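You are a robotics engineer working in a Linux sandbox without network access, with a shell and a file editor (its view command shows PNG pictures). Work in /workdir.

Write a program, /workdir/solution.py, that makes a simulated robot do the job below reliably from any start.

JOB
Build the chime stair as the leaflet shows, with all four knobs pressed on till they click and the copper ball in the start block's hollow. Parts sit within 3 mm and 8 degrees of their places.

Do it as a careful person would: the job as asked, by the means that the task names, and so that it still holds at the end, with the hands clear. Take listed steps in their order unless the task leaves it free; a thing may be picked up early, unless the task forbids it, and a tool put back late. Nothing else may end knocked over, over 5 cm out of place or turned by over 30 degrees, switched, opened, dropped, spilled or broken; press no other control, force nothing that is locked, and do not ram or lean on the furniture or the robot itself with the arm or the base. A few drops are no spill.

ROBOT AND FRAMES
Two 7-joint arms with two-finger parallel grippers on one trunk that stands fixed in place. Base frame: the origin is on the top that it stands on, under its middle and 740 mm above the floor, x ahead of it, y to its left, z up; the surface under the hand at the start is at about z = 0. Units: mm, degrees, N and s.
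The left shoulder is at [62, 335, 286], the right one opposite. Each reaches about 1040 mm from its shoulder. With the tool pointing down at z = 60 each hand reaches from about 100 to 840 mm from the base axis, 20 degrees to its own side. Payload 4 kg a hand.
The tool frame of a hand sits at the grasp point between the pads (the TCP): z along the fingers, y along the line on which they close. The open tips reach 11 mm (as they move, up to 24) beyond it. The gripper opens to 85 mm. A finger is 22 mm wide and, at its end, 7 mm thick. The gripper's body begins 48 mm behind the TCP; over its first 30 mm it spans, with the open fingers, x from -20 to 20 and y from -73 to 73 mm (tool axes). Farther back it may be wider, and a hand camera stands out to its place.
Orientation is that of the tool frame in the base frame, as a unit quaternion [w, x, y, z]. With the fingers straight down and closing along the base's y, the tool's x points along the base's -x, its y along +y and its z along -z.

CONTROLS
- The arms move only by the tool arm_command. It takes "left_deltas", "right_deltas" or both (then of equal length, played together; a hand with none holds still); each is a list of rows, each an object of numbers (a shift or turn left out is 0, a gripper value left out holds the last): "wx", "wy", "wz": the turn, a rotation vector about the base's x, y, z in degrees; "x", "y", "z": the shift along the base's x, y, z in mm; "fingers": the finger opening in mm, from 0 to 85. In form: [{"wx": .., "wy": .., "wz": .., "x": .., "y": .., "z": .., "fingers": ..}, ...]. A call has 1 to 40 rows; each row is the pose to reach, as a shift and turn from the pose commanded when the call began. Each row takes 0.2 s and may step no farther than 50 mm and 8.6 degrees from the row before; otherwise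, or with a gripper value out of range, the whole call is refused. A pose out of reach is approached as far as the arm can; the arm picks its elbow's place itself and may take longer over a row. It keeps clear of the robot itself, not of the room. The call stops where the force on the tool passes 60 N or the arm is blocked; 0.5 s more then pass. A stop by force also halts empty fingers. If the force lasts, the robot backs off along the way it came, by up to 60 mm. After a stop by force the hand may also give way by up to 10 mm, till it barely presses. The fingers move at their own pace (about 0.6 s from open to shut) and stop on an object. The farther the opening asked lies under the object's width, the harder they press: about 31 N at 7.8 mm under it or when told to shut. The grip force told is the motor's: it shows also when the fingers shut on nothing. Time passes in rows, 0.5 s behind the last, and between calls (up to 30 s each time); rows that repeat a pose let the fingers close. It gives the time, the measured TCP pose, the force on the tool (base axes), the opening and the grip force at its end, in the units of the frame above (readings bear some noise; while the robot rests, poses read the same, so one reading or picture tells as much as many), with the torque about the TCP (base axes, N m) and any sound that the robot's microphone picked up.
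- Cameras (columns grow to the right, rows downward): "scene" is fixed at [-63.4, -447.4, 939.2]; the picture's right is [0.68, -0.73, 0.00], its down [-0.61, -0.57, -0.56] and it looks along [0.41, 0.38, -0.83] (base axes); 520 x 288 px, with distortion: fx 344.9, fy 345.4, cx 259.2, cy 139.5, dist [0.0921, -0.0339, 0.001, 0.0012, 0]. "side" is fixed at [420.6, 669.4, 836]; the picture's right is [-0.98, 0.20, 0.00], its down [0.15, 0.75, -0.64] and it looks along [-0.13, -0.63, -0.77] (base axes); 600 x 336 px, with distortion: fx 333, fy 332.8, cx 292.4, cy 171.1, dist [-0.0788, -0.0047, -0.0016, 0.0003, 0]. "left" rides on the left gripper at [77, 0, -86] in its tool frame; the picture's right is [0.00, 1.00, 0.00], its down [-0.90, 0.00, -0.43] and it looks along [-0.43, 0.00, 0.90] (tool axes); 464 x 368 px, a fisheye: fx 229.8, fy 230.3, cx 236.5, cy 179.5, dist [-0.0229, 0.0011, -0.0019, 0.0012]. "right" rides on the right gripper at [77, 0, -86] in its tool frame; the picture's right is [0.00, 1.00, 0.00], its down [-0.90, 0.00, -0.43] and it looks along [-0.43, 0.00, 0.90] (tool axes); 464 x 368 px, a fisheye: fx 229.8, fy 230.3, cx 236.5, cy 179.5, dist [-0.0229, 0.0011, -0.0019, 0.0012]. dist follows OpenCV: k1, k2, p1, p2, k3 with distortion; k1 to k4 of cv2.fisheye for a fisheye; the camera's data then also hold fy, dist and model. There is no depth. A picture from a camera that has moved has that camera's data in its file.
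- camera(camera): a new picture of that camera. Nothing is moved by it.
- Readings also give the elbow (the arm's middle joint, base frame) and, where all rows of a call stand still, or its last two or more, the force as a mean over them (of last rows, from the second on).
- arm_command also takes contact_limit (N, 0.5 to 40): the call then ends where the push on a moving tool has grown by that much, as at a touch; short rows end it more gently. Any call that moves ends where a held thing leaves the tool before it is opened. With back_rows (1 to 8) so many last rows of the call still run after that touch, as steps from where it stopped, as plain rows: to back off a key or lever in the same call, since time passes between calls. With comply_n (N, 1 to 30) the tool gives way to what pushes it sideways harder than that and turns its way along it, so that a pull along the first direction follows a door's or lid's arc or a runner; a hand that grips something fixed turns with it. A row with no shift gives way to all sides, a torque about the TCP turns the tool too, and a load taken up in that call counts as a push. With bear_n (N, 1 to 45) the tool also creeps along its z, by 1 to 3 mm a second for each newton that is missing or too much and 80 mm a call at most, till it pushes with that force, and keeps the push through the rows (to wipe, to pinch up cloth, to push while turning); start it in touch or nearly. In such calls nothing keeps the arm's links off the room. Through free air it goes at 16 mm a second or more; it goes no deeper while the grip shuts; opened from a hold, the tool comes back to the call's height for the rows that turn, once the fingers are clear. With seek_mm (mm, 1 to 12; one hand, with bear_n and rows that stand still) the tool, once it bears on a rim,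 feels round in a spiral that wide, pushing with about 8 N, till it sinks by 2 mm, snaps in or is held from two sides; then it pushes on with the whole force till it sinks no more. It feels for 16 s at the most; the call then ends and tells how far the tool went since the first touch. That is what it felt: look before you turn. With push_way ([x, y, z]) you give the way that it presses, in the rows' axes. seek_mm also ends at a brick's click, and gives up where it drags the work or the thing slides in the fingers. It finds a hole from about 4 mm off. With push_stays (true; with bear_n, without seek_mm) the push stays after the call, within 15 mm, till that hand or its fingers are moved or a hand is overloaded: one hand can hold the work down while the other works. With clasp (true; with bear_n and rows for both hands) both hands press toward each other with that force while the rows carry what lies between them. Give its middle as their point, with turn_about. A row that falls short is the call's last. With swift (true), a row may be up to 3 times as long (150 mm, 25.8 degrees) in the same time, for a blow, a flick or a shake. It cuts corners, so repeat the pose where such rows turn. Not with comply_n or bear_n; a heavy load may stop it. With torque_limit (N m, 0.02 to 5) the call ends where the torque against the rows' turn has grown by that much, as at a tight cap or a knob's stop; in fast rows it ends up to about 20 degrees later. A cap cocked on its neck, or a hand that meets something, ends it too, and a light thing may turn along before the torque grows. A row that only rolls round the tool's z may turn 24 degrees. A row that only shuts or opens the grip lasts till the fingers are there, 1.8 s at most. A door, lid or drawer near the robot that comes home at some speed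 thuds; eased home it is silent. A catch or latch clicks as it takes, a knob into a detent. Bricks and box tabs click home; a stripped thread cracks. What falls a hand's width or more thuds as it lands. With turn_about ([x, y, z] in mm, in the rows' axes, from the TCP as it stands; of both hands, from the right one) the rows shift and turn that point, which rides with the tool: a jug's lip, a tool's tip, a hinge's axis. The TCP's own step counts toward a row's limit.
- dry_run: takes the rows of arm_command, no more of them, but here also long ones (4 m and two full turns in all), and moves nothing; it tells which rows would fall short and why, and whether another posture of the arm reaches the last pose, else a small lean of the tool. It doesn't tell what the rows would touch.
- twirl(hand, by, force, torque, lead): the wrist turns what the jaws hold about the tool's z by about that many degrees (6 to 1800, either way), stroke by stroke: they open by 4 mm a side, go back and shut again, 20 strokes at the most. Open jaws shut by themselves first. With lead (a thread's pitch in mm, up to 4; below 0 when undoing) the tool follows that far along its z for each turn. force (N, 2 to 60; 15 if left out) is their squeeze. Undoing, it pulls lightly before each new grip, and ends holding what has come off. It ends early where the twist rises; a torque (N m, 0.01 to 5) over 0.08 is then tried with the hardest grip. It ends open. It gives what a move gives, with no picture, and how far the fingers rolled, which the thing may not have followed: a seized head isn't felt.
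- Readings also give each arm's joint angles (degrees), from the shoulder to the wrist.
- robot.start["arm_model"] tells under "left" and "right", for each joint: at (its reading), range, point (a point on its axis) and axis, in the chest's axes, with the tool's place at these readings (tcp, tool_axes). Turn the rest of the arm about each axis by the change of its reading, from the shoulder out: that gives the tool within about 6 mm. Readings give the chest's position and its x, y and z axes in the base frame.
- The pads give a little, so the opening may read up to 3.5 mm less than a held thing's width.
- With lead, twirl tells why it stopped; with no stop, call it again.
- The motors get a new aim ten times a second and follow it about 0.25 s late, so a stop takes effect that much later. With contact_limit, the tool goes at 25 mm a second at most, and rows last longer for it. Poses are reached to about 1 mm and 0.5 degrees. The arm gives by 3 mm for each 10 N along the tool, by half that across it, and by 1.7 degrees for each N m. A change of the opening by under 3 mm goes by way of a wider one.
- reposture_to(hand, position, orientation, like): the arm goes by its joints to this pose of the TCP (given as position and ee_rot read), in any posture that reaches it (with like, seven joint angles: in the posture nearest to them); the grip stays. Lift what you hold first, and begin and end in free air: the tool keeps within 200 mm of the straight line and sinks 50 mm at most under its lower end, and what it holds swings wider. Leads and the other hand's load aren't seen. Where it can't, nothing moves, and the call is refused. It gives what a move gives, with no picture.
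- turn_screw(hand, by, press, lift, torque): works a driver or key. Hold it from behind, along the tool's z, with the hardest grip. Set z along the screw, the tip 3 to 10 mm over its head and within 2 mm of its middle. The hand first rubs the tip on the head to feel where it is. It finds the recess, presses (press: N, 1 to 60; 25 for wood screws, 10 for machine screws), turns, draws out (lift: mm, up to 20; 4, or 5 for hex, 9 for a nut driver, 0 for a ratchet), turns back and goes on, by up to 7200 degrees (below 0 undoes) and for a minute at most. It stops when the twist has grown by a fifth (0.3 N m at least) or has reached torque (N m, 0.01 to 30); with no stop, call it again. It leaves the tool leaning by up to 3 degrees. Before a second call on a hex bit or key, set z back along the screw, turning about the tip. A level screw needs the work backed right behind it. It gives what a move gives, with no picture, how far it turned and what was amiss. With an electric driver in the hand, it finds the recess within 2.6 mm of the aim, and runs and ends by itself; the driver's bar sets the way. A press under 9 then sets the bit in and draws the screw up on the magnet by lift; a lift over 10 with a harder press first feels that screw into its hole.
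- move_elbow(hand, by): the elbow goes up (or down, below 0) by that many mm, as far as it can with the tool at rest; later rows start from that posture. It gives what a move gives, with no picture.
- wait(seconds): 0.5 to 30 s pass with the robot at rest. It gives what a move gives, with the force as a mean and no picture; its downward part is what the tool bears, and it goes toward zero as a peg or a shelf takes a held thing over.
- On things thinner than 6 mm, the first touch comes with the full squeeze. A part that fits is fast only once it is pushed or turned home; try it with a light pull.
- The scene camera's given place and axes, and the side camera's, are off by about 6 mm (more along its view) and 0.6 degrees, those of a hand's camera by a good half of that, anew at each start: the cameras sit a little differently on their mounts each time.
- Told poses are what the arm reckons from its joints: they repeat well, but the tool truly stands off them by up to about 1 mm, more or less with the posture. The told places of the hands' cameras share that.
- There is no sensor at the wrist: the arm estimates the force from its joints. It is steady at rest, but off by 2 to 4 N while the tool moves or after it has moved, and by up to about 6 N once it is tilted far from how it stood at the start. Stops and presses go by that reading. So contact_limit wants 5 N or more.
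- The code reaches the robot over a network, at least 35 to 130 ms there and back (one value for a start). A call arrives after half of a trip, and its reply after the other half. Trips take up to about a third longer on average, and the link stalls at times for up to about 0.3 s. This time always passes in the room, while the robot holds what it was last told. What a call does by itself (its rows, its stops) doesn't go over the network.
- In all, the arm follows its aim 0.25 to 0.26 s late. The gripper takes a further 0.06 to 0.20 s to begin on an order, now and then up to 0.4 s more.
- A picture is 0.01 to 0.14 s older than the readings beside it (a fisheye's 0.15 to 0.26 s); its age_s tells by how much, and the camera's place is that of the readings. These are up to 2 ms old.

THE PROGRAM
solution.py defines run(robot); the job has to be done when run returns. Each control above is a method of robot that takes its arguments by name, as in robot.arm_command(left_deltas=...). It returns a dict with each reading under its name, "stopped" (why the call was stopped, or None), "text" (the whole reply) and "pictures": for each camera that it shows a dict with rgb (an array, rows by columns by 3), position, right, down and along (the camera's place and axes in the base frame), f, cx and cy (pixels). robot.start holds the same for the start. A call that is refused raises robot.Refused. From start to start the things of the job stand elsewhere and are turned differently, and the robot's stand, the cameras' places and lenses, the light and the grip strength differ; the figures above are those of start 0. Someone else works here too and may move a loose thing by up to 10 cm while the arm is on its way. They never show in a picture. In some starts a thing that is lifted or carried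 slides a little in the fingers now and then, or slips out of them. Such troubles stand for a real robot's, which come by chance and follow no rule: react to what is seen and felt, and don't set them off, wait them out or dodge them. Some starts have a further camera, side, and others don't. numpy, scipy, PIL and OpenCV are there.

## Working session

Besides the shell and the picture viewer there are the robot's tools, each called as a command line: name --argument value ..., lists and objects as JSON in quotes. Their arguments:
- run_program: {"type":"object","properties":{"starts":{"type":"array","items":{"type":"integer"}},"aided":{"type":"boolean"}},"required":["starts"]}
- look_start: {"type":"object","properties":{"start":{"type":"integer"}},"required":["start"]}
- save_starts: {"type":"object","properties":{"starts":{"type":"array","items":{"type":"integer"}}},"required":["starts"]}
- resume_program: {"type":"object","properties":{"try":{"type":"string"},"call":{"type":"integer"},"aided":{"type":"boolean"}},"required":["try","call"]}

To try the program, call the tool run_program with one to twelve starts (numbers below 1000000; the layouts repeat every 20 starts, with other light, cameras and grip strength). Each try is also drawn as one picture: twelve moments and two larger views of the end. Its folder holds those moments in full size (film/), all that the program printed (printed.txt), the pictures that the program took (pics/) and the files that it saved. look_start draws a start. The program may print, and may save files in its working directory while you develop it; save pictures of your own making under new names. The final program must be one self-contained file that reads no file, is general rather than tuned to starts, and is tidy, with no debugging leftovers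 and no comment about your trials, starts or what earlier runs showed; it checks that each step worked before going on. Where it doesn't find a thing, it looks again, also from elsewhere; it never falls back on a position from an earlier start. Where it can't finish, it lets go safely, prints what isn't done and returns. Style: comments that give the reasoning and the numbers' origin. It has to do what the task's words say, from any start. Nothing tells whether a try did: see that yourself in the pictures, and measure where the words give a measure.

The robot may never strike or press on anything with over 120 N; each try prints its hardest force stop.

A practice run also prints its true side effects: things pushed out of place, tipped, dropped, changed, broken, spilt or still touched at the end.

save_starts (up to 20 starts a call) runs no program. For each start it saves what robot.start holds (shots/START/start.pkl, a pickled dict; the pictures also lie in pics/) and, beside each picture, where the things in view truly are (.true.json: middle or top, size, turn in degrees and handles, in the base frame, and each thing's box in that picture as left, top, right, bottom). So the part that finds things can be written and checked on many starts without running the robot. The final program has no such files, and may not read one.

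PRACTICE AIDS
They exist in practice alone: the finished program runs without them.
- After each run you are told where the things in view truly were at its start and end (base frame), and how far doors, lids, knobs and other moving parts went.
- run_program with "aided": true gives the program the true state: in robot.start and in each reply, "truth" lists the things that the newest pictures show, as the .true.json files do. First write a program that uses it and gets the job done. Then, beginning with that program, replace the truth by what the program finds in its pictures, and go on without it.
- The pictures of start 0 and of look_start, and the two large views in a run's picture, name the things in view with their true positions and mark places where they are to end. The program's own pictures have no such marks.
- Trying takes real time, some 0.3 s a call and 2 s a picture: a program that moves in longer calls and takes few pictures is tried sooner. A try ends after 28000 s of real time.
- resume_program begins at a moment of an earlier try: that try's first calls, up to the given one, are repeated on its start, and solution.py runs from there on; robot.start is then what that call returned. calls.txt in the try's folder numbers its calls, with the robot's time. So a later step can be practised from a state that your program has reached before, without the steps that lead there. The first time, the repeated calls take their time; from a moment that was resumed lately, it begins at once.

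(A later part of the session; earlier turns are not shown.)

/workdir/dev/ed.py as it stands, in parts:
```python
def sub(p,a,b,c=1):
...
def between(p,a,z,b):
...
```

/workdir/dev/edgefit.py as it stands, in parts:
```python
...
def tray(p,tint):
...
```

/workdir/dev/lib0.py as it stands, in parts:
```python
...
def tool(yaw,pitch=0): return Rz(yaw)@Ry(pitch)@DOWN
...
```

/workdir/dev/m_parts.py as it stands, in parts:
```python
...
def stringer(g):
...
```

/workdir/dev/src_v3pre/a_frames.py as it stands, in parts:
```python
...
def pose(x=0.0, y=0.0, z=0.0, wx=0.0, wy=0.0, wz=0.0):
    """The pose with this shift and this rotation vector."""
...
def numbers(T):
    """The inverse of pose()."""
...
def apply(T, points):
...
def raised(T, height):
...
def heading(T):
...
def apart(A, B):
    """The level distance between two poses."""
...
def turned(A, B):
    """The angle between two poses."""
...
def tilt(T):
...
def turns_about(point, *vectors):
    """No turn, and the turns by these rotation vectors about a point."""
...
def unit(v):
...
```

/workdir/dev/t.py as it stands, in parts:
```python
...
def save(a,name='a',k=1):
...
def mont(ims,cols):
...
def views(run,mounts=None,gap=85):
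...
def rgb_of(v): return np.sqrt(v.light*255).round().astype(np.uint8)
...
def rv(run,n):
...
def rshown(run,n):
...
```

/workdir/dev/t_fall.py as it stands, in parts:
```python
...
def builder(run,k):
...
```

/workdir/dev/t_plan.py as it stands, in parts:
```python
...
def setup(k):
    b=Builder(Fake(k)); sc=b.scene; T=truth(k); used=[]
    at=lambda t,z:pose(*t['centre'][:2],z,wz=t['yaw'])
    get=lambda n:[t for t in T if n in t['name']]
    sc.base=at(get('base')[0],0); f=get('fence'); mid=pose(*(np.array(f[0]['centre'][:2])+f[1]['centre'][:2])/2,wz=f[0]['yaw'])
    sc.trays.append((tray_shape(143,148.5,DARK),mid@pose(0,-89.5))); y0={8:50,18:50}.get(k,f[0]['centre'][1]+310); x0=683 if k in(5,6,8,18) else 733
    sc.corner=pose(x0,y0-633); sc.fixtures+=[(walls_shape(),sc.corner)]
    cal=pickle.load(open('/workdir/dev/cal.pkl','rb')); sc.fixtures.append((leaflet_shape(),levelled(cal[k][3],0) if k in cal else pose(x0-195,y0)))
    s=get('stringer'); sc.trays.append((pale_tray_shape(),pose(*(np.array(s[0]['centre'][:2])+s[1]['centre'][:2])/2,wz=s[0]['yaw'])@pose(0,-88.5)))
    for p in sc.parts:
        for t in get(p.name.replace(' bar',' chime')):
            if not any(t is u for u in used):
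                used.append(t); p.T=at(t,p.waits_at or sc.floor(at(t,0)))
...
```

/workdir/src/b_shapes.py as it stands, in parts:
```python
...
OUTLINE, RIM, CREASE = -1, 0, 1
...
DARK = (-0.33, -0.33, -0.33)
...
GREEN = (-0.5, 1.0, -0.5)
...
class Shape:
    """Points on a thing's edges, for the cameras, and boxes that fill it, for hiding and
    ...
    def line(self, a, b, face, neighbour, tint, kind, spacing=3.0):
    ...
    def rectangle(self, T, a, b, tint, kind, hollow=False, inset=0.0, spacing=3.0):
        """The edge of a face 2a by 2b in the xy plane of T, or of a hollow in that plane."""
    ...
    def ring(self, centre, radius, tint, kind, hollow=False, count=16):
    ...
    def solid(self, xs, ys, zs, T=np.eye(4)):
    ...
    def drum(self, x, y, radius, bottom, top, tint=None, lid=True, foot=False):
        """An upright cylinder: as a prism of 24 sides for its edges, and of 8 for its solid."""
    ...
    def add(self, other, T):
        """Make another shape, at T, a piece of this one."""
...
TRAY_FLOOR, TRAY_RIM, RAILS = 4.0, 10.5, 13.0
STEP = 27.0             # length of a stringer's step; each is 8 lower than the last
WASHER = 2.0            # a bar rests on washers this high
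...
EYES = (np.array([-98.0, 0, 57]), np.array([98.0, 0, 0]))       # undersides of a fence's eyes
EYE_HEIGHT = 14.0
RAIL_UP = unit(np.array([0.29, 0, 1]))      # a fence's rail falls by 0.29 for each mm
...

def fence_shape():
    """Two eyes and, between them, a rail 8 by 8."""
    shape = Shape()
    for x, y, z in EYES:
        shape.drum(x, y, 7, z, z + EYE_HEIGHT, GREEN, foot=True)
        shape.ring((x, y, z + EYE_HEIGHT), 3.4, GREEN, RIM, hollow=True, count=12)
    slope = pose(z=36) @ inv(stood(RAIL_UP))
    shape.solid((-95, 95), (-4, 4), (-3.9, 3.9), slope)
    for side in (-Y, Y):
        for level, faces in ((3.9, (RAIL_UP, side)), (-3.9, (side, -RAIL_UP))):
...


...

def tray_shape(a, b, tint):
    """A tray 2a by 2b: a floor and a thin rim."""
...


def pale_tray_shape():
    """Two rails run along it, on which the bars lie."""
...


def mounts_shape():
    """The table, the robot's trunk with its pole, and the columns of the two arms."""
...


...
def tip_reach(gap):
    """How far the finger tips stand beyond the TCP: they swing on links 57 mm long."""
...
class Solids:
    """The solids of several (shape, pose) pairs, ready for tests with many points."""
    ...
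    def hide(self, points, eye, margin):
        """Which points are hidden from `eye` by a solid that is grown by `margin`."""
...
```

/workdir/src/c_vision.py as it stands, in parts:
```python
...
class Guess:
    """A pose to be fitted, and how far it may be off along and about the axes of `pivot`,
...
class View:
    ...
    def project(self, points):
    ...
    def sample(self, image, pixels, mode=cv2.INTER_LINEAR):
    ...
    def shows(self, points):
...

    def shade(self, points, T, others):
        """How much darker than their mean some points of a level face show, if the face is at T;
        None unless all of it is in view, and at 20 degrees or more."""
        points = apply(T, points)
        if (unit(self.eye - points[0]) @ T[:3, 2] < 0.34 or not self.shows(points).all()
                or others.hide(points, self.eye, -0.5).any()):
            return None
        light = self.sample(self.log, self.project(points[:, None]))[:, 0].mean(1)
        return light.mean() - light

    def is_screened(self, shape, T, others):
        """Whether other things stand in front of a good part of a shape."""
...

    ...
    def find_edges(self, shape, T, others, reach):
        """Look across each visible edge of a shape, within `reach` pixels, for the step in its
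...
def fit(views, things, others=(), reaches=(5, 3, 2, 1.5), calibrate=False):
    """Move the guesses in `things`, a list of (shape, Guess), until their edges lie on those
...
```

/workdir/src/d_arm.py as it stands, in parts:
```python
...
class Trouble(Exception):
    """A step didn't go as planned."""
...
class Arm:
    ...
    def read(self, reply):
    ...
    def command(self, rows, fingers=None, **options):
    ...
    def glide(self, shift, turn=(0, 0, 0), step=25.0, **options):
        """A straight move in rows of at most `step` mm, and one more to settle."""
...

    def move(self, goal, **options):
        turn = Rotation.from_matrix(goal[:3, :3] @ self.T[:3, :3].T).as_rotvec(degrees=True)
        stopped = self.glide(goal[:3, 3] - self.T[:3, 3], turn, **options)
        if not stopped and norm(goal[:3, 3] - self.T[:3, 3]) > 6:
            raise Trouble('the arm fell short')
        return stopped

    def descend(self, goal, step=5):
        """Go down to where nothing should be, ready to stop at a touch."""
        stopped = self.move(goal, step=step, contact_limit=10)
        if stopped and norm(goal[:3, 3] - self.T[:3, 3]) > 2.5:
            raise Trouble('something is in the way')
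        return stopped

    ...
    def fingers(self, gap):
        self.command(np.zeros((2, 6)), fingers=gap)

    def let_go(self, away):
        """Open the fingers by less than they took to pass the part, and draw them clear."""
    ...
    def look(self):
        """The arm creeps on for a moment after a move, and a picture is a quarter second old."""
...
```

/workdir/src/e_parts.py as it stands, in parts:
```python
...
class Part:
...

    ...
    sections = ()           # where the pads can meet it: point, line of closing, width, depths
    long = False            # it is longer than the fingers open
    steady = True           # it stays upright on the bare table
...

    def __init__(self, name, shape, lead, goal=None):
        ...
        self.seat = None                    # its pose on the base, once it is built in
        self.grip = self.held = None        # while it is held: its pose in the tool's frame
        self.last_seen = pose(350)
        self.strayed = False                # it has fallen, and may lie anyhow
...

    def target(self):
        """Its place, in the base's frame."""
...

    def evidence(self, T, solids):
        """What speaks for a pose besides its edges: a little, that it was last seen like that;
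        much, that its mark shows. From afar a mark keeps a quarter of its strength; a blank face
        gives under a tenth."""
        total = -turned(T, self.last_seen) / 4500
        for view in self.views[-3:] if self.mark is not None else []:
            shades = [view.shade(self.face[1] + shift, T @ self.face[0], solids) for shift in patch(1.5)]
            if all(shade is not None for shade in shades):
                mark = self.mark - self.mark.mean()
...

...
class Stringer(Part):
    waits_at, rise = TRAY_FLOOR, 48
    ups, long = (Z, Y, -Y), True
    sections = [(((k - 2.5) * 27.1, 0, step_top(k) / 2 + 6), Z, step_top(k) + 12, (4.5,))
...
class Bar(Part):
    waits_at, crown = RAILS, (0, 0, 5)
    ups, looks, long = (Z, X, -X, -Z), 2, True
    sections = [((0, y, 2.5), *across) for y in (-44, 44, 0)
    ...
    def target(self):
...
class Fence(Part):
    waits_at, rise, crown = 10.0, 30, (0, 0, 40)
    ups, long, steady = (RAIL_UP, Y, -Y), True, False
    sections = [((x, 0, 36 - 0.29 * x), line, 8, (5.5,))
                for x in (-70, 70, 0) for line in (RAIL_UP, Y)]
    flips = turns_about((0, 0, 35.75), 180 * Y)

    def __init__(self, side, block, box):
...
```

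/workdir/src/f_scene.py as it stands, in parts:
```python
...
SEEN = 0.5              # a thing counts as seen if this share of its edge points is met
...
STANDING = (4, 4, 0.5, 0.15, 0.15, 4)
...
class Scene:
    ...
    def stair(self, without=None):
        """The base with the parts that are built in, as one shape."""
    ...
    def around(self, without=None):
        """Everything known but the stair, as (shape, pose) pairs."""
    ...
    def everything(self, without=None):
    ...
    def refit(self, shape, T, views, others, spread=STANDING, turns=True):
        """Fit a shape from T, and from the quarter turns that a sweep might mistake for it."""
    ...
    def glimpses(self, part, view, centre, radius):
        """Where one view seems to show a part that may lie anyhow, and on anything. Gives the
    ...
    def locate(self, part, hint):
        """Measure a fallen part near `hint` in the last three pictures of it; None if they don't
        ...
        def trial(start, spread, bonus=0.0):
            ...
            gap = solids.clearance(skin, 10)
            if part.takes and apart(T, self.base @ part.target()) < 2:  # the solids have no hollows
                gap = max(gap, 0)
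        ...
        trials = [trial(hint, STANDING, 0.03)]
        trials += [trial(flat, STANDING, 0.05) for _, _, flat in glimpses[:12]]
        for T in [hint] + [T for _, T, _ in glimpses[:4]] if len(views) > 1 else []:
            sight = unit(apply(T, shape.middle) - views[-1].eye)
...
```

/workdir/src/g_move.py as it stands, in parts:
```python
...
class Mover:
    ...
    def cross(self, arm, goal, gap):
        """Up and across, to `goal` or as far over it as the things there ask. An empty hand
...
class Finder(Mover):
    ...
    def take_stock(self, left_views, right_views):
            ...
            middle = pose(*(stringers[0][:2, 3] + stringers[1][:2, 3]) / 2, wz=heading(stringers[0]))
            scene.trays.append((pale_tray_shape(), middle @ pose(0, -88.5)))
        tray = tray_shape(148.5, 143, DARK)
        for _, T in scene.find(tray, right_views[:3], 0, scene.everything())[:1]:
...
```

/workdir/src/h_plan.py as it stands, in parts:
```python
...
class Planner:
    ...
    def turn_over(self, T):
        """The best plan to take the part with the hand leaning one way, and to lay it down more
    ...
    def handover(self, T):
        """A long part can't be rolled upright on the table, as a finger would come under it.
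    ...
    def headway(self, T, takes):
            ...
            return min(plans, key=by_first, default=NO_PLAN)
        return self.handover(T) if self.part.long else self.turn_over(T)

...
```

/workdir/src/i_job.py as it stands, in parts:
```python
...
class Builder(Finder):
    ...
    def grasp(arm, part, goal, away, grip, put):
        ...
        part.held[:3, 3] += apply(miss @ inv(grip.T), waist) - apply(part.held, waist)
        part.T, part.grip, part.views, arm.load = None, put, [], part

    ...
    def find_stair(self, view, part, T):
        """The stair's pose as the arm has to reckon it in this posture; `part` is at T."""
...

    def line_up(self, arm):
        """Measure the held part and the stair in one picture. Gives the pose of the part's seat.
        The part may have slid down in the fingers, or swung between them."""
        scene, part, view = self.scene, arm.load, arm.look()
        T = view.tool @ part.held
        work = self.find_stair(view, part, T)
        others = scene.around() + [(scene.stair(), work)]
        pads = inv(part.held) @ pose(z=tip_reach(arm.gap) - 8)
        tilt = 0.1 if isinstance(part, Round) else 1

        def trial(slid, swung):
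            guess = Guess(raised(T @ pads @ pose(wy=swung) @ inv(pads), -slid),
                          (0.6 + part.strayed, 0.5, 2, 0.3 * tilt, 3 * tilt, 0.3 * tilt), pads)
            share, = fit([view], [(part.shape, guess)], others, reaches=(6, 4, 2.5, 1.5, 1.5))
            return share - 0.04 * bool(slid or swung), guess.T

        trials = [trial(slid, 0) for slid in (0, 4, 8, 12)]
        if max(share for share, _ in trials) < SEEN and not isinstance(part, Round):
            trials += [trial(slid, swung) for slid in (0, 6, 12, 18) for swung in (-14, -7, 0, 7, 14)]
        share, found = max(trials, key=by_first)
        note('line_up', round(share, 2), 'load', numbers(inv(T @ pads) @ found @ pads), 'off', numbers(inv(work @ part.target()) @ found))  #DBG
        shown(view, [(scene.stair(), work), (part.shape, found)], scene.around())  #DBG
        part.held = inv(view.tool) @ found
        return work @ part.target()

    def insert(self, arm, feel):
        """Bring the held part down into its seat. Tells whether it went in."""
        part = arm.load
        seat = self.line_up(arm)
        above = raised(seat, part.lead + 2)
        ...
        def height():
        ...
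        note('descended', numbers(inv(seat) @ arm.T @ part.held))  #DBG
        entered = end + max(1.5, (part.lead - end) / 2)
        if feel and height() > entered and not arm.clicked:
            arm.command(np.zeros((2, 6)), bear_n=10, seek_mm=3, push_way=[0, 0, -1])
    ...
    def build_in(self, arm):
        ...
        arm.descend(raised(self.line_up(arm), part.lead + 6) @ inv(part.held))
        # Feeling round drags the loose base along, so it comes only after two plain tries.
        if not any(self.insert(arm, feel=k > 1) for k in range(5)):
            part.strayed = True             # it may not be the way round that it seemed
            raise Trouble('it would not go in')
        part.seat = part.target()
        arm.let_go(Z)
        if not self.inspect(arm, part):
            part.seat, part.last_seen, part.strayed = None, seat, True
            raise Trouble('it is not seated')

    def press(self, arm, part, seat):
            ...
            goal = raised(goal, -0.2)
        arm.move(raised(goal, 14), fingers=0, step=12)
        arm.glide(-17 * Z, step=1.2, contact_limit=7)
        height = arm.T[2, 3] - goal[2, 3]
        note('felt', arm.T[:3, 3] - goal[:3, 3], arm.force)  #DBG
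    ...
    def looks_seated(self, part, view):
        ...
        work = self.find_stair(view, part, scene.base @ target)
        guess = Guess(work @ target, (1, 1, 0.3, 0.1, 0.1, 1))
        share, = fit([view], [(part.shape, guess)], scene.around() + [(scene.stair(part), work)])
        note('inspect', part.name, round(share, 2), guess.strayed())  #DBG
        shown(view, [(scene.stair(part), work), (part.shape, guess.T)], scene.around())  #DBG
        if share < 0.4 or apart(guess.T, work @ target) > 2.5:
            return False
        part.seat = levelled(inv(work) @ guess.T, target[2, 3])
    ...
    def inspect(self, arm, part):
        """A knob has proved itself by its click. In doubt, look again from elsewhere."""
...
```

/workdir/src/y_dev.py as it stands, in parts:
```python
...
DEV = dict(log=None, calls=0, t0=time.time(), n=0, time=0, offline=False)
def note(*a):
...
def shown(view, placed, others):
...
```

View /workdir/pics/a.png

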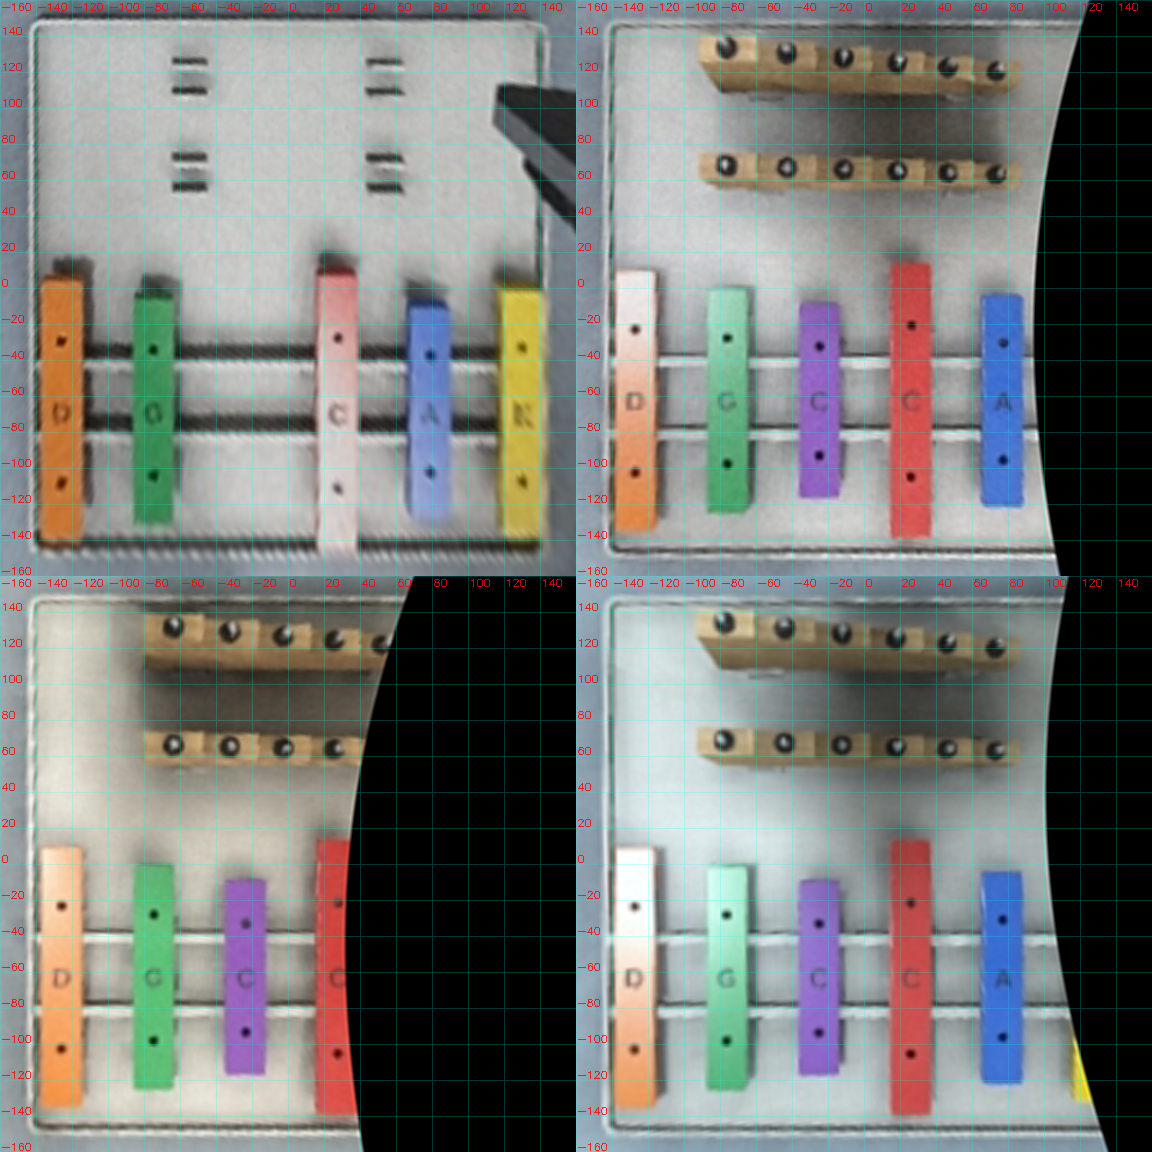

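```bash
cd /workdir; cp -r src dev/src_v3; cat > /tmp/e.py <<'EOF'
exec(open('/workdir/dev/ed.py').read())
between('b_shapes.py','def tray_shape(a, b, tint):','def mounts_shape','''def tray_shape():
    """A floor and a thin rim. The edges are those of the dark tray."""
    shape, a, b = Shape(period=180), 143, 148.5
    shape.rectangle(pose(z=TRAY_RIM), a, b, DARK, OUTLINE, inset=6, spacing=8)
    shape.solid((-a, a), (-b, b), (0, TRAY_FLOOR))
    for angle, far, half in ((0, a, b), (90, b, a), (180, a, b), (270, b, a)):
        side = pose(wz=angle)
        foot = apply(side, [(far, 6 - half, 0), (far, half - 6, 0)])
        shape.line(*foot, side[:3, 0], -Z, DARK, OUTLINE, 8)
        shape.solid((far - 3, far), (-half, half), (0, TRAY_RIM), side)
    return shape


def pale_tray_shape():
    """It has two rails for the bars, and two pairs of clips for each stringer."""
    shape = tray_shape()
    for y in (-82, -41):
        shape.solid((-140, 140), (y - 3, y + 3), (0, RAILS))
    for x, y, s in itertools.product((-55, 55), (CLIPS - 27, CLIPS + 27), (-1, 1)):
        shape.solid((x - 10, x + 10), (y + 6.5 * s, y + 9.5 * s), (0, 12))
    return shape


''')
sub('b_shapes.py','STEP = 27.0 ','CLIPS = 88.5            # the stringers wait 27 to either side of this line on their tray\nSTEP = 27.0 ')
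sub('g_move.py','middle @ pose(0, -88.5)','middle @ pose(0, -CLIPS)')
sub('g_move.py','tray_shape(148.5, 143, DARK)','tray_shape()')
# shade
between('c_vision.py','    def shade(self','    def is_screened','''    def shade(self, points, T, others):
        """How dark some points of a level face show, if the face is at T; None unless all of it
        is in view, and at 20 degrees or more. The even slope of the hand's shadow is taken out."""
        plane, points = points + Z, apply(T, points)
        if (unit(self.eye - points[0]) @ T[:3, 2] < 0.34 or not self.shows(points).all()
                or others.hide(points, self.eye, -0.5).any()):
            return None
        light = self.sample(self.log, self.project(points[:, None]))[:, 0].mean(1)
        return plane @ np.linalg.lstsq(plane, light, rcond=None)[0] - light

''')
# arm
sub('d_arm.py','self.command(np.zeros((2, 6)), fingers=gap)','self.command(np.zeros((2, 6)), fingers=max(0, gap))')
between('d_arm.py','    def move(self','    def descend','''    def move(self, goal, **options):
        """Rows count from the pose that was last asked for. If something had held the tool off
        that, it takes a second move, and a careful one, to get there."""
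        for _ in range(2):
            turn = Rotation.from_matrix(goal[:3, :3] @ self.T[:3, :3].T).as_rotvec(degrees=True)
            stopped = self.glide(goal[:3, 3] - self.T[:3, 3], turn, **options)
            if stopped or norm(goal[:3, 3] - self.T[:3, 3]) < 6:
                return stopped
            options['contact_limit'] = 10
        raise Trouble('the arm fell short')

''')
# parts
sub('e_parts.py','''    long = False            # it is longer than the fingers open''','''    long = None             # its long axis, if it is longer than the fingers open''')
sub('e_parts.py','ups, long = (Z, Y, -Y), True','ups, long = (Z, Y, -Y), 0')
sub('e_parts.py','(Z, X, -X, -Z), 2, True','(Z, X, -X, -Z), 2, 1')
sub('e_parts.py','(RAIL_UP, Y, -Y), True, False','(RAIL_UP, Y, -Y), 0, False')
sub('h_plan.py','self.handover(T) if self.part.long else self.turn_over(T)','self.turn_over(T) if self.part.long is None else self.handover(T)')
sub('e_parts.py','''    flips = turns_about((0, 0, 35.75), 180 * Y)
''','''    flips = [turn @ roll for turn in turns_about((0, 0, 35.75), 180 * Y)
             for roll in turns_about((0, 0, 36), *np.outer((90, 180, -90), np.cross(Y, RAIL_UP)))]
''')
between('e_parts.py','    def evidence(self','        for view in self.views[-3:]','''    def evidence(self, T, solids):
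        """What speaks for a pose besides its edges. It was last seen like that: a long part rolls
        over easily, but hardly goes end over end. Its mark shows: from afar that keeps a quarter
        of its strength, and a blank face gives under a tenth."""
        total = -turned(T, self.last_seen) / 4500
        if self.long is not None:
            total += 0.05 * T[:3, self.long] @ self.last_seen[:3, self.long]
''')
sub('e_parts.py','''        self.grip = self.held = None        # while it is held: its pose in the tool's frame
''','''        self.grip = None                    # while it is held: how,
        self.taken = self.held = None       # and its pose in the tool's frame, at first and now
''')
sub('f_scene.py','apart(T, self.base @ part.target()) < 2: ','apart(T, self.base @ part.target()) < 4: ')
# job
sub('i_job.py','part.T, part.grip, part.views, arm.load = None, put, [], part','part.T, part.grip, part.taken, part.views, arm.load = None, put, part.held, [], part')
between('i_job.py','    def line_up(self','    def insert','''    def line_up(self, arm):
        """Measure the held part and the stair in one picture. Gives the pose of the part's seat.
        The part may have slid down in the fingers, or swung between them. One picture hardly
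        shows its distance, so the guesses go back to how it was taken, lest errors add up."""
        scene, part, view = self.scene, arm.load, arm.look()
        T, last = view.tool @ part.taken, view.tool @ part.held
        work = self.find_stair(view, part, last)
        others = scene.around() + [(scene.stair(), work)]
        pads = inv(part.taken) @ pose(z=tip_reach(arm.gap) - 8)
        turn = 0.1 if isinstance(part, Round) else 1
        so_far = numbers(inv(T @ pads) @ last @ pads)

        def trial(slid, swung):
            guess = Guess(raised(T @ pads @ pose(wy=swung) @ inv(pads), -slid),
                          (0.6, 0.5, 2, 0.3 * turn, 3 * turn, 0.3 * turn), pads)
            share, = fit([view], [(part.shape, guess)], others, reaches=(6, 4, 2.5, 1.5, 1.5))
            return share - 0.04 * (abs(slid - so_far[2]) > 2.5 or abs(swung - so_far[4]) > 4), guess.T

        trials = [trial(slid, so_far[4] * (abs(so_far[4]) > 4)) for slid in range(0, 26, 4)
                  if so_far[2] - 6 < slid < so_far[2] + 14 or not slid]
        if max(share for share, _ in trials) < SEEN + 0.1 and not isinstance(part, Round):
            trials += [trial(slid, swung) for slid in range(0, 25, 6) for swung in range(-14, 15, 7)]
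        share, found = max(trials, key=by_first)
        note('line_up', round(share, 2), 'load', numbers(inv(T @ pads) @ found @ pads), 'off', numbers(inv(work @ part.target()) @ found))  #DBG
        shown(view, [(scene.stair(), work), (part.shape, found)], scene.around())  #DBG
        part.held = inv(view.tool) @ found
        return work @ part.target()

''')
sub('i_job.py','def insert(self, arm, feel):','def insert(self, arm, attempt):')
sub('i_job.py','''        entered = end + max(1.5, (part.lead - end) / 2)
        if feel and height() > entered and not arm.clicked:''','''        # With one end on a rim it stops half as high as with both. The height is good to 2 mm.
        entered = end + np.clip((part.lead - end) / 2, 1.5, 2 + attempt / 2)
        # Feeling round drags the loose base along, so it comes only after two plain tries.
        if attempt > 1 and height() > entered and not arm.clicked:''')
sub('i_job.py','''        # Feeling round drags the loose base along, so it comes only after two plain tries.
        if not any(self.insert(arm, feel=k > 1) for k in range(5)):
            part.strayed = True             # it may not be the way round that it seemed
            raise Trouble('it would not go in')
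        part.seat = part.target()
        arm.let_go(Z)
        if not self.inspect(arm, part):
            part.seat, part.last_seen, part.strayed = None, seat, True
            raise Trouble('it is not seated')
''','''        if not any(self.insert(arm, attempt) for attempt in range(5)):
            part.strayed = True             # it may not be the way round that it seemed
            raise Trouble('it would not go in')
        try:
            part.seat = part.target()
            arm.let_go(Z)
            if not self.inspect(arm, part):
                raise Trouble('it is not seated')
        except Trouble:
            part.seat, part.last_seen, part.strayed = None, seat, True
            raise
''')
sub('i_job.py','''        arm.move(raised(goal, 14), fingers=0, step=12)
        arm.glide(-17 * Z, step=1.2, contact_limit=7)
''','''        if not arm.move(raised(goal, 14), fingers=0, step=5, contact_limit=10):
            arm.glide(-17 * Z, step=1.2, contact_limit=7)
''')
sub('i_job.py','''        guess = Guess(work @ target, (1, 1, 0.3, 0.1, 0.1, 1))
''','''        # What has been pressed is known to be down; the others may stand with one end on a rim.
        guess = Guess(work @ target, (1, 1, 0.3, 0.1, 0.1, 1) if part.crown else (1, 1, 2, 1, 2, 1))
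''')
sub('i_job.py','''        if share < 0.4 or apart(guess.T, work @ target) > 2.5:
''','''        miss = apply(guess.T, part.shape.skin) - apply(work @ target, part.shape.skin)
        if share < 0.4 or np.abs(miss).max() > 2.5:
''')
EOF
python3 /tmp/e.py; sed -i 's/tray_shape(143,148.5,DARK)/tray_shape()/' dev/t_plan.py; python3 dev/build.py; cat dev/t_fall.py
```

```text
2237 lines
exec(open('/workdir/dev/t.py').read())
from drops import drops
class Fake:
    def __init__(s): s.start=pickle.load(open('/workdir/shots/0/start.pkl','rb'))
def builder(run,k):
    b=Builder(Fake()); restore(b,pickle.load(open(f'/workdir/runs/{run}/state_{k:02d}.pkl','rb'))); return b
cases=[(d['run'],0,d['k'],d['views'],d['truth']) for d in drops()]
cases+=[('011_start23',8,8,[61,62],None),('011_start30',8,8,[57,58],None),('011_start25',12,12,[80,79],None),('011_start28',2,2,[24,25],None),('011_start23',6,6,[44,45],None)]
if __name__=='__main__':
  ims=[]; DEV['offline']=True
  if 'v' in sys.argv: DEV['log']=sys.stdout
  for i,(run,st,k,ns,t) in enumerate(cases):
    if [a for a in sys.argv[1:] if a.isdigit()] and str(i) not in sys.argv: continue
    b=builder(run,st); sc=b.scene; p=sc.parts[k]; V=[rv(run,n) for n in ns]; t0=time.time()
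    if p.face and p.mark is None:
        n=ns[0]-(1 if run[:3]=='012' else 2); p.mark=rv(run,n).shade(p.face[1],rshown(run,n)[0][0][1]@p.face[0],Solids([]))
    p.last_seen=p.T; p.T=None
    G=sc.glimpses(p,V[0],V[0].tool[:2,3],240); out='%d %s %s glimpses %s'%(i,run,p.name,[round(float(g[0]),2) for g in G[:3]]); T=G[0][1]
    for n in range(2,len(V)+1):
        p.views=V[:n]; T=sc.locate(p,T)
        if T is None: out+=' LOST'; break
        out+=' -> %s tilt %.0f'%(apply(T,p.shape.middle).round(),tilt(T))
    print(out,t and (t['centre'],t['tilt']),'%.0fs'%(time.time()-t0),flush=True)
    if T is not None: ims.append(overlay(V[-1],[(p.shape,T)],k=-210,others=sc.everything(p)))
  save(mont(ims,6))
```

```bash
cd /workdir; cat > /tmp/c.py <<'EOF'
import sys; sys.argv=['x']
exec(open('/workdir/dev/t_fall.py').read().split("if __name__")[0])
DEV['offline']=True; DEV['log']=sys.stdout
b=builder('013_start41',12); sc=b.scene; p=sc.parts[12]; V=[rv('013_start41',n) for n in (46,47,48,49)]
p.last_seen=pose(334,-291,75,wz=53); p.T=None
G=sc.glimpses(p,V[0],V[0].tool[:2,3],240); T=G[0][1]
for n in (2,3,4):
    t=time.time(); p.views=V[:n]; T=sc.locate(p,T); print(numbers(T),heading(T),time.time()-t)
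b=builder('013_start40',2); sc=b.scene; p=sc.parts[2]; V=[rv('013_start40',n) for n in (33,34,35,36,37,38)]
p.mark=rv('013_start40',32).shade(p.face[1],rshown('013_start40',32)[0][0][1]@p.face[0],Solids([]))
p.last_seen=pose(594,329,80,wz=93); p.T=None
G=sc.glimpses(p,V[0],V[0].tool[:2,3],240); T=G[0][1]
for n in (2,3,4,5,6):
    p.views=V[:n]; T=sc.locate(p,T); print(numbers(T),heading(T))
EOF
python3 /tmp/c.py | cut -c1-260 & python3 dev/t_fall.py | cut -c1-200; wait
```

```text
   #0 t0/0 l [541.1  51.6 316. ] F [0. 0. 0.] gap 85.2 q [ 21  36 -20  55  12  90 143]  
   #0 t0/0 r [ 445.3 -311.8  283.8] F [0. 0. 0.] gap 85.2 q [-49  40 -91  96  41  86 135]  
locate fence 0.81 [ 350.85 -306.45   15.68] 110 (10, 10, 10, 6, 6, 6)
flips [((0.81), (0.02), 110), ((0.87), (0.01), 155), ((0.71), (0.03), 72), ((0.8), (0.04), 25), ((0.76), (-0.09), 71), ((0.88), (-0.08), 155), ((0.76), (-0.09), 109), ((0.78), (-0.09), 25)]
[ 365.24 -307.15   47.87 -147.12  -77.51   33.07] 58.190134150311486 1.649216890335083
locate fence 0.91 [ 350.29 -307.88   15.58] 155 (4, 4, 0.5, 0.15, 0.15, 4)
flips [((0.89), (0.01), 155), ((0.73), (0.03), 71), ((0.8), (0.04), 26), ((0.8), (0.02), 109), ((0.79), (-0.09), 25), ((0.75), (-0.09), 71), ((0.87), (-0.08), 154), ((0.75), (-0.09), 109)]
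[ 365.11 -307.26   47.79 -147.1   -77.45   32.95] 58.14472160032831 1.7612824440002441
locate fence 0.88 [ 350.45 -307.57   15.2 ] 155 (4, 4, 0.5, 0.15, 0.15, 4)
flips [((0.86), (0.01), 155), ((0.74), (0.03), 71), ((0.75), (0.04), 26), ((0.75), (0.02), 109), ((0.78), (-0.09), 25), ((0.73), (-0.09), 71), ((0.8), (-0.08), 154), ((0.73), (-0.09), 109)]
[ 365.26 -307.01   47.22 -147.08  -77.17   32.9 ] 57.980068420275984 1.7438554763793945
   #296 t0/8 l [541.1  51.6 316. ] F [0. 0. 0.] gap 85.2 q [ 21  36 -20  55  12  90 143]  
   #296 t0/8 r [ 445.3 -311.8  283.8] F [0. 0. 0.] gap 85.2 q [-49  40 -91  96  41  86 135]  
locate purple bar 0.82 [594.71 333.54   3.92] 1 (4, 4, 0.5, 0.15, 0.15, 4)
flips [((0.79), (0.45), 1), ((0.79), (-0.09), 179), ((0.79), (0.01), 179), ((0.79), (0.08), 1)]
[594.61 333.67   1.8    1.19   0.5   92.32] 92.31926354184485
locate purple bar 0.84 [594.63 334.26   4.7 ] 1 (4, 4, 0.5, 0.15, 0.15, 4)
flips [((0.81), (0.82), 1), ((0.81), (-0.09), 179), ((0.81), (0.01), 179), ((0.81), (0.3), 1)]
[594.55 334.29   2.46   1.12   0.47  92.72] 92.71889628929509
locate purple bar 0.8 [594.83 334.31   3.52] 0 (4, 4, 0.5, 0.15, 0.15, 4)
flips [((0.76), (1.91), 0), ((0.76), (-0.09), 180), ((0.76), (0.01), 180), ((0.76), (0.97), 0)]
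[594.96 334.32   1.39  -0.05  -0.02  92.68] 92.67882468055899
locate purple bar 0.99 [594.01 334.29   2.37] 0 (4, 4, 0.5, 0.15, 0.15, 4)
flips [((0.94), (1.99), 0), ((0.94), (-0.09), 180), ((0.94), (0.01), 180), ((0.94), (1.0), 0)]
[593.93 334.29  -0.25   0.02   0.01  92.7 ] 92.69688212062587
locate purple bar 0.94 [593.86 334.16   2.31] 0 (4, 4, 0.5, 0.15, 0.15, 4)
flips [((0.89), (2.82), 0), ((0.89), (-0.09), 180), ((0.89), (0.01), 180), ((0.89), (1.67), 0)]
[593.78 334.15  -0.32   0.04   0.03  92.7 ] 92.69601183354085
0 012_start12 knob glimpses [0.72, 0.62, 0.58] -> [ 529. -113.   10.] tilt 2 -> [ 528. -113.    7.] tilt 0 ([528.0, -113.0, 7.0], 90) 2s
1 012_start12 green bar glimpses [0.91, 0.91, 0.87] -> [ 626. -487.    3.] tilt 180 -> [ 626. -487.    3.] tilt 180 ([626.0, -487.0, 3.0], 180) 3s
2 012_start12 knob glimpses [0.8, 0.8, 0.8] -> [ 431. -577.    7.] tilt 180 -> [ 431. -577.    7.] tilt 180 ([431.0, -577.0, 7.0], 180) 2s
3 012_start12 start block glimpses [0.77, 0.7, 0.66] -> [ 559. -308.   22.] tilt 90 ([560.0, -308.0, 22.0], 90) 11s
4 012_start14 knob glimpses [0.75, 0.6, 0.6] -> [473. -36.   6.] tilt 180 -> [473. -36.   6.] tilt 180 ([473.0, -36.0, 7.0], 180) 2s
5 012_start14 orange bar glimpses [0.9, 0.9, 0.9] -> [621. 274.   3.] tilt 180 -> [621. 275.   4.] tilt 180 ([621.0, 274.0, 3.0], 180) 3s
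6 012_start14 knob glimpses [0.8, 0.78, 0.72] -> [473. -36.   6.] tilt 180 -> [473. -36.   6.] tilt 180 ([431.0, 35.0, 7.0], 90) 2s
7 012_start15 knob glimpses [0.8, 0.8, 0.75] -> [ 303. -329.   11.] tilt 7 -> [ 303. -329.   11.] tilt 7 ([303.0, -329.0, 11.0], 0) 2s
8 012_start15 yellow bar glimpses [0.8, 0.76, 0.75] -> [ 633. -315.   10.] tilt 90 -> [ 633. -315.   10.] tilt 90 ([633.0, -315.0, 11.0], 90) 3s
9 012_start15 knob glimpses [0.8, 0.77, 0.76] -> [ 304. -331.   11.] tilt 0 -> [ 304. -331.   10.] tilt 0 ([642.0, -158.0, 7.0], 90) 2s
10 012_start15 start block glimpses [0.72, 0.71, 0.63] -> [ 234. -426.   52.] tilt 0 ([234.0, -425.0, 53.0], 0) 11s
11 012_start17 knob glimpses [0.6, 0.57, 0.57] -> [509. 250.   8.] tilt 90 -> [509. 250.   8.] tilt 90 ([509.0, 252.0, 7.0], 90) 2s
12 012_start17 knob glimpses [0.8, 0.78, 0.76] -> [ 175. -394.    7.] tilt 0 -> [ 176. -394.    7.] tilt 0 ([486.0, -602.0, 7.0], 90) 2s
13 012_start17 start block glimpses [0.82, 0.67, 0.67] -> [ 579. -518.   26.] tilt 90 ([579.0, -518.0, 25.0], 90) 11s
14 012_start18 knob glimpses [0.75, 0.73, 0.72] -> [ 382. -104.    7.] tilt 0 -> [ 382. -104.    7.] tilt 0 ([381.0, -105.0, 7.0], 0) 2s
15 012_start18 purple bar glimpses [0.91, 0.91, 0.91] -> [575. 339.   7.] tilt 4 -> [576. 339.   6.] tilt 4 ([575.0, 338.0, 3.0], 0) 4s
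16 012_start18 knob glimpses [0.6, 0.6, 0.6] -> [310. -43.   7.] tilt 0 -> [310. -43.   7.] tilt 0 ([309.0, -45.0, 7.0], 0) 2s
17 012_start19 knob glimpses [0.78, 0.78, 0.72] -> [485. -44.   8.] tilt 90 -> [485. -44.   8.] tilt 90 ([484.0, -45.0, 7.0], 90) 2s
18 012_start19 knob glimpses [0.8, 0.75, 0.7] -> [ 243. -562.    7.] tilt 90 -> [ 257. -526.   10.] tilt 9 ([257.0, -526.0, 11.0], 0) 3s
19 011_start23 start block glimpses [0.78, 0.77, 0.76] -> [486.  62.  21.] tilt 90 None 11s
20 011_start30 start block glimpses [0.88, 0.88, 0.87] -> [260.  34.  33.] tilt 92 None 11s
21 011_start25 fence glimpses [0.86, 0.81, 0.8] -> [ 402. -206.   14.] tilt 18 None 4s
22 011_start28 purple bar glimpses [0.87, 0.8, 0.68] -> [227. 382.  23.] tilt 88 None 2s
23 011_start23 orange bar glimpses [0.52, 0.35, 0.3] -> [266. 103.  35.] tilt 90 None 2s
```

```bash
cd /workdir; cat > /tmp/e.py <<'EOF'
exec(open('/workdir/dev/ed.py').read())
between('b_shapes.py','def fence_shape():','    slope = pose','''def fence_shape():
    """Two eyes and, between them, a rail 8 by 8."""
    shape, hole = Shape(), Shape()
    hole.ring((0, 0, 0), 3.4, GREEN, RIM, hollow=True, count=12)
    for x, y, z in EYES:
        shape.drum(x, y, 7, z, z + EYE_HEIGHT, GREEN, foot=True)
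        for face in (pose(x, y, z + EYE_HEIGHT), pose(x, y, z, wy=180)):
            shape.add(hole, face)
''')
sub('f_scene.py','''        trials += [trial(flat, STANDING, 0.05) for _, _, flat in glimpses[:12]]
''','''        trials += [trial(turn @ flat, STANDING, 0.05) for _, _, flat in glimpses[:12]
                   for turn in turns_about(apply(flat, shape.middle), 180 * Z)]
''')
EOF
python3 /tmp/e.py; python3 /tmp/c.py | cut -c1-260 | head -12
```

```text
   #0 t0/0 l [541.1  51.6 316. ] F [0. 0. 0.] gap 85.2 q [ 21  36 -20  55  12  90 143]  
   #0 t0/0 r [ 445.3 -311.8  283.8] F [0. 0. 0.] gap 85.2 q [-49  40 -91  96  41  86 135]  
locate fence 0.81 [ 351.51 -305.92   14.96] 25 (10, 10, 10, 6, 6, 6)
flips [((0.8), (0.04), 25), ((0.78), (0.02), 109), ((0.78), (0.01), 155), ((0.71), (0.03), 72), ((0.8), (-0.08), 155), ((0.72), (-0.09), 109), ((0.79), (-0.09), 25), ((0.76), (-0.09), 71)]
[ 348.85 -290.96  -17.15   25.27   -6.75   49.11] 47.126626026711904 1.902298927307129
locate fence 0.84 [ 351.52 -305.86   14.94] 25 (4, 4, 0.5, 0.15, 0.15, 4)
flips [((0.81), (0.04), 25), ((0.76), (0.02), 109), ((0.79), (0.01), 156), ((0.74), (0.03), 72), ((0.81), (-0.08), 155), ((0.72), (-0.09), 108), ((0.79), (-0.09), 24), ((0.76), (-0.09), 71)]
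[ 348.85 -290.9   -17.14   25.27   -6.71   49.13] 47.146110450372575 2.10062837600708
locate fence 0.79 [ 350.12 -307.38   14.21] 26 (10, 10, 10, 6, 6, 6)
flips [((0.79), (-0.09), 26), ((0.8), (-0.09), 69), ((0.77), (-0.08), 153), ((0.75), (-0.09), 112), ((0.77), (0.01), 153), ((0.74), (0.03), 68), ((0.76), (0.04), 27), ((0.76), (0.02), 112)]
[ 347.75 -289.9   -17.06   27.37   -4.99   48.7 ] 46.60037235358213 2.0449376106262207
   #296 t0/9 l [541.1  51.6 316. ] F [0. 0. 0.] gap 85.2 q [ 21  36 -20  55  12  90 143]  
```

```bash
cd /workdir; cat > /tmp/c2.py <<'EOF'
import sys; sys.argv=['x']
exec(open('/workdir/dev/t_fall.py').read().split("if __name__")[0])
b=builder('013_start41',12); sc=b.scene; p=sc.parts[12]; V=[rv('013_start41',n) for n in (46,47,48,49)]
p.T=None; others=sc.everything(p)
for yaw in (51,231):
    T=pose(351,-306,4,wz=yaw)@p.rests[0]
    for vs in (V[:2],V[1:]):
        s,F=sc.refit(p.shape,T,vs,others,STANDING,False); print(yaw,round(s,2),apply(F,p.shape.middle),tilt(F))
    if yaw==51: G=F
ims=[]
for v in V:
    for e in EYES:
        c=v.project(apply(G,e+7*Z)); k=9; lo=(c-16).astype(int)
        if lo.min()<0 or lo[0]>430 or lo[1]>334: continue
        im=cv2.resize(rgb_of(v)[lo[1]:lo[1]+34,lo[0]:lo[0]+34],None,fx=k,fy=k,interpolation=cv2.INTER_CUBIC)
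        P,n,o,w=v.find_edges(p.shape,G,Solids(others),1.5)
        for q,oo,ww in zip(v.project(P),o,w): cv2.circle(im,tuple(np.round((q-lo+.5)*k-.5).astype(int).tolist()),2,(0,0,255) if ww<.25 else (0,255,255) if abs(oo)<.7 else (255,0,0),-1)
        ims.append(im)
save(mont(ims,4))
EOF
python3 /tmp/c2.py
```

```text
51 0.67 [ 351.79 -305.65   12.76] 16.227749990025075
51 0.6 [ 351.09 -306.26   13.21] 16.15198636498922
231 0.65 [ 350.2  -307.69   12.72] 16.08303804329309
231 0.66 [ 349.33 -307.97   13.19] 16.066648294566665
```

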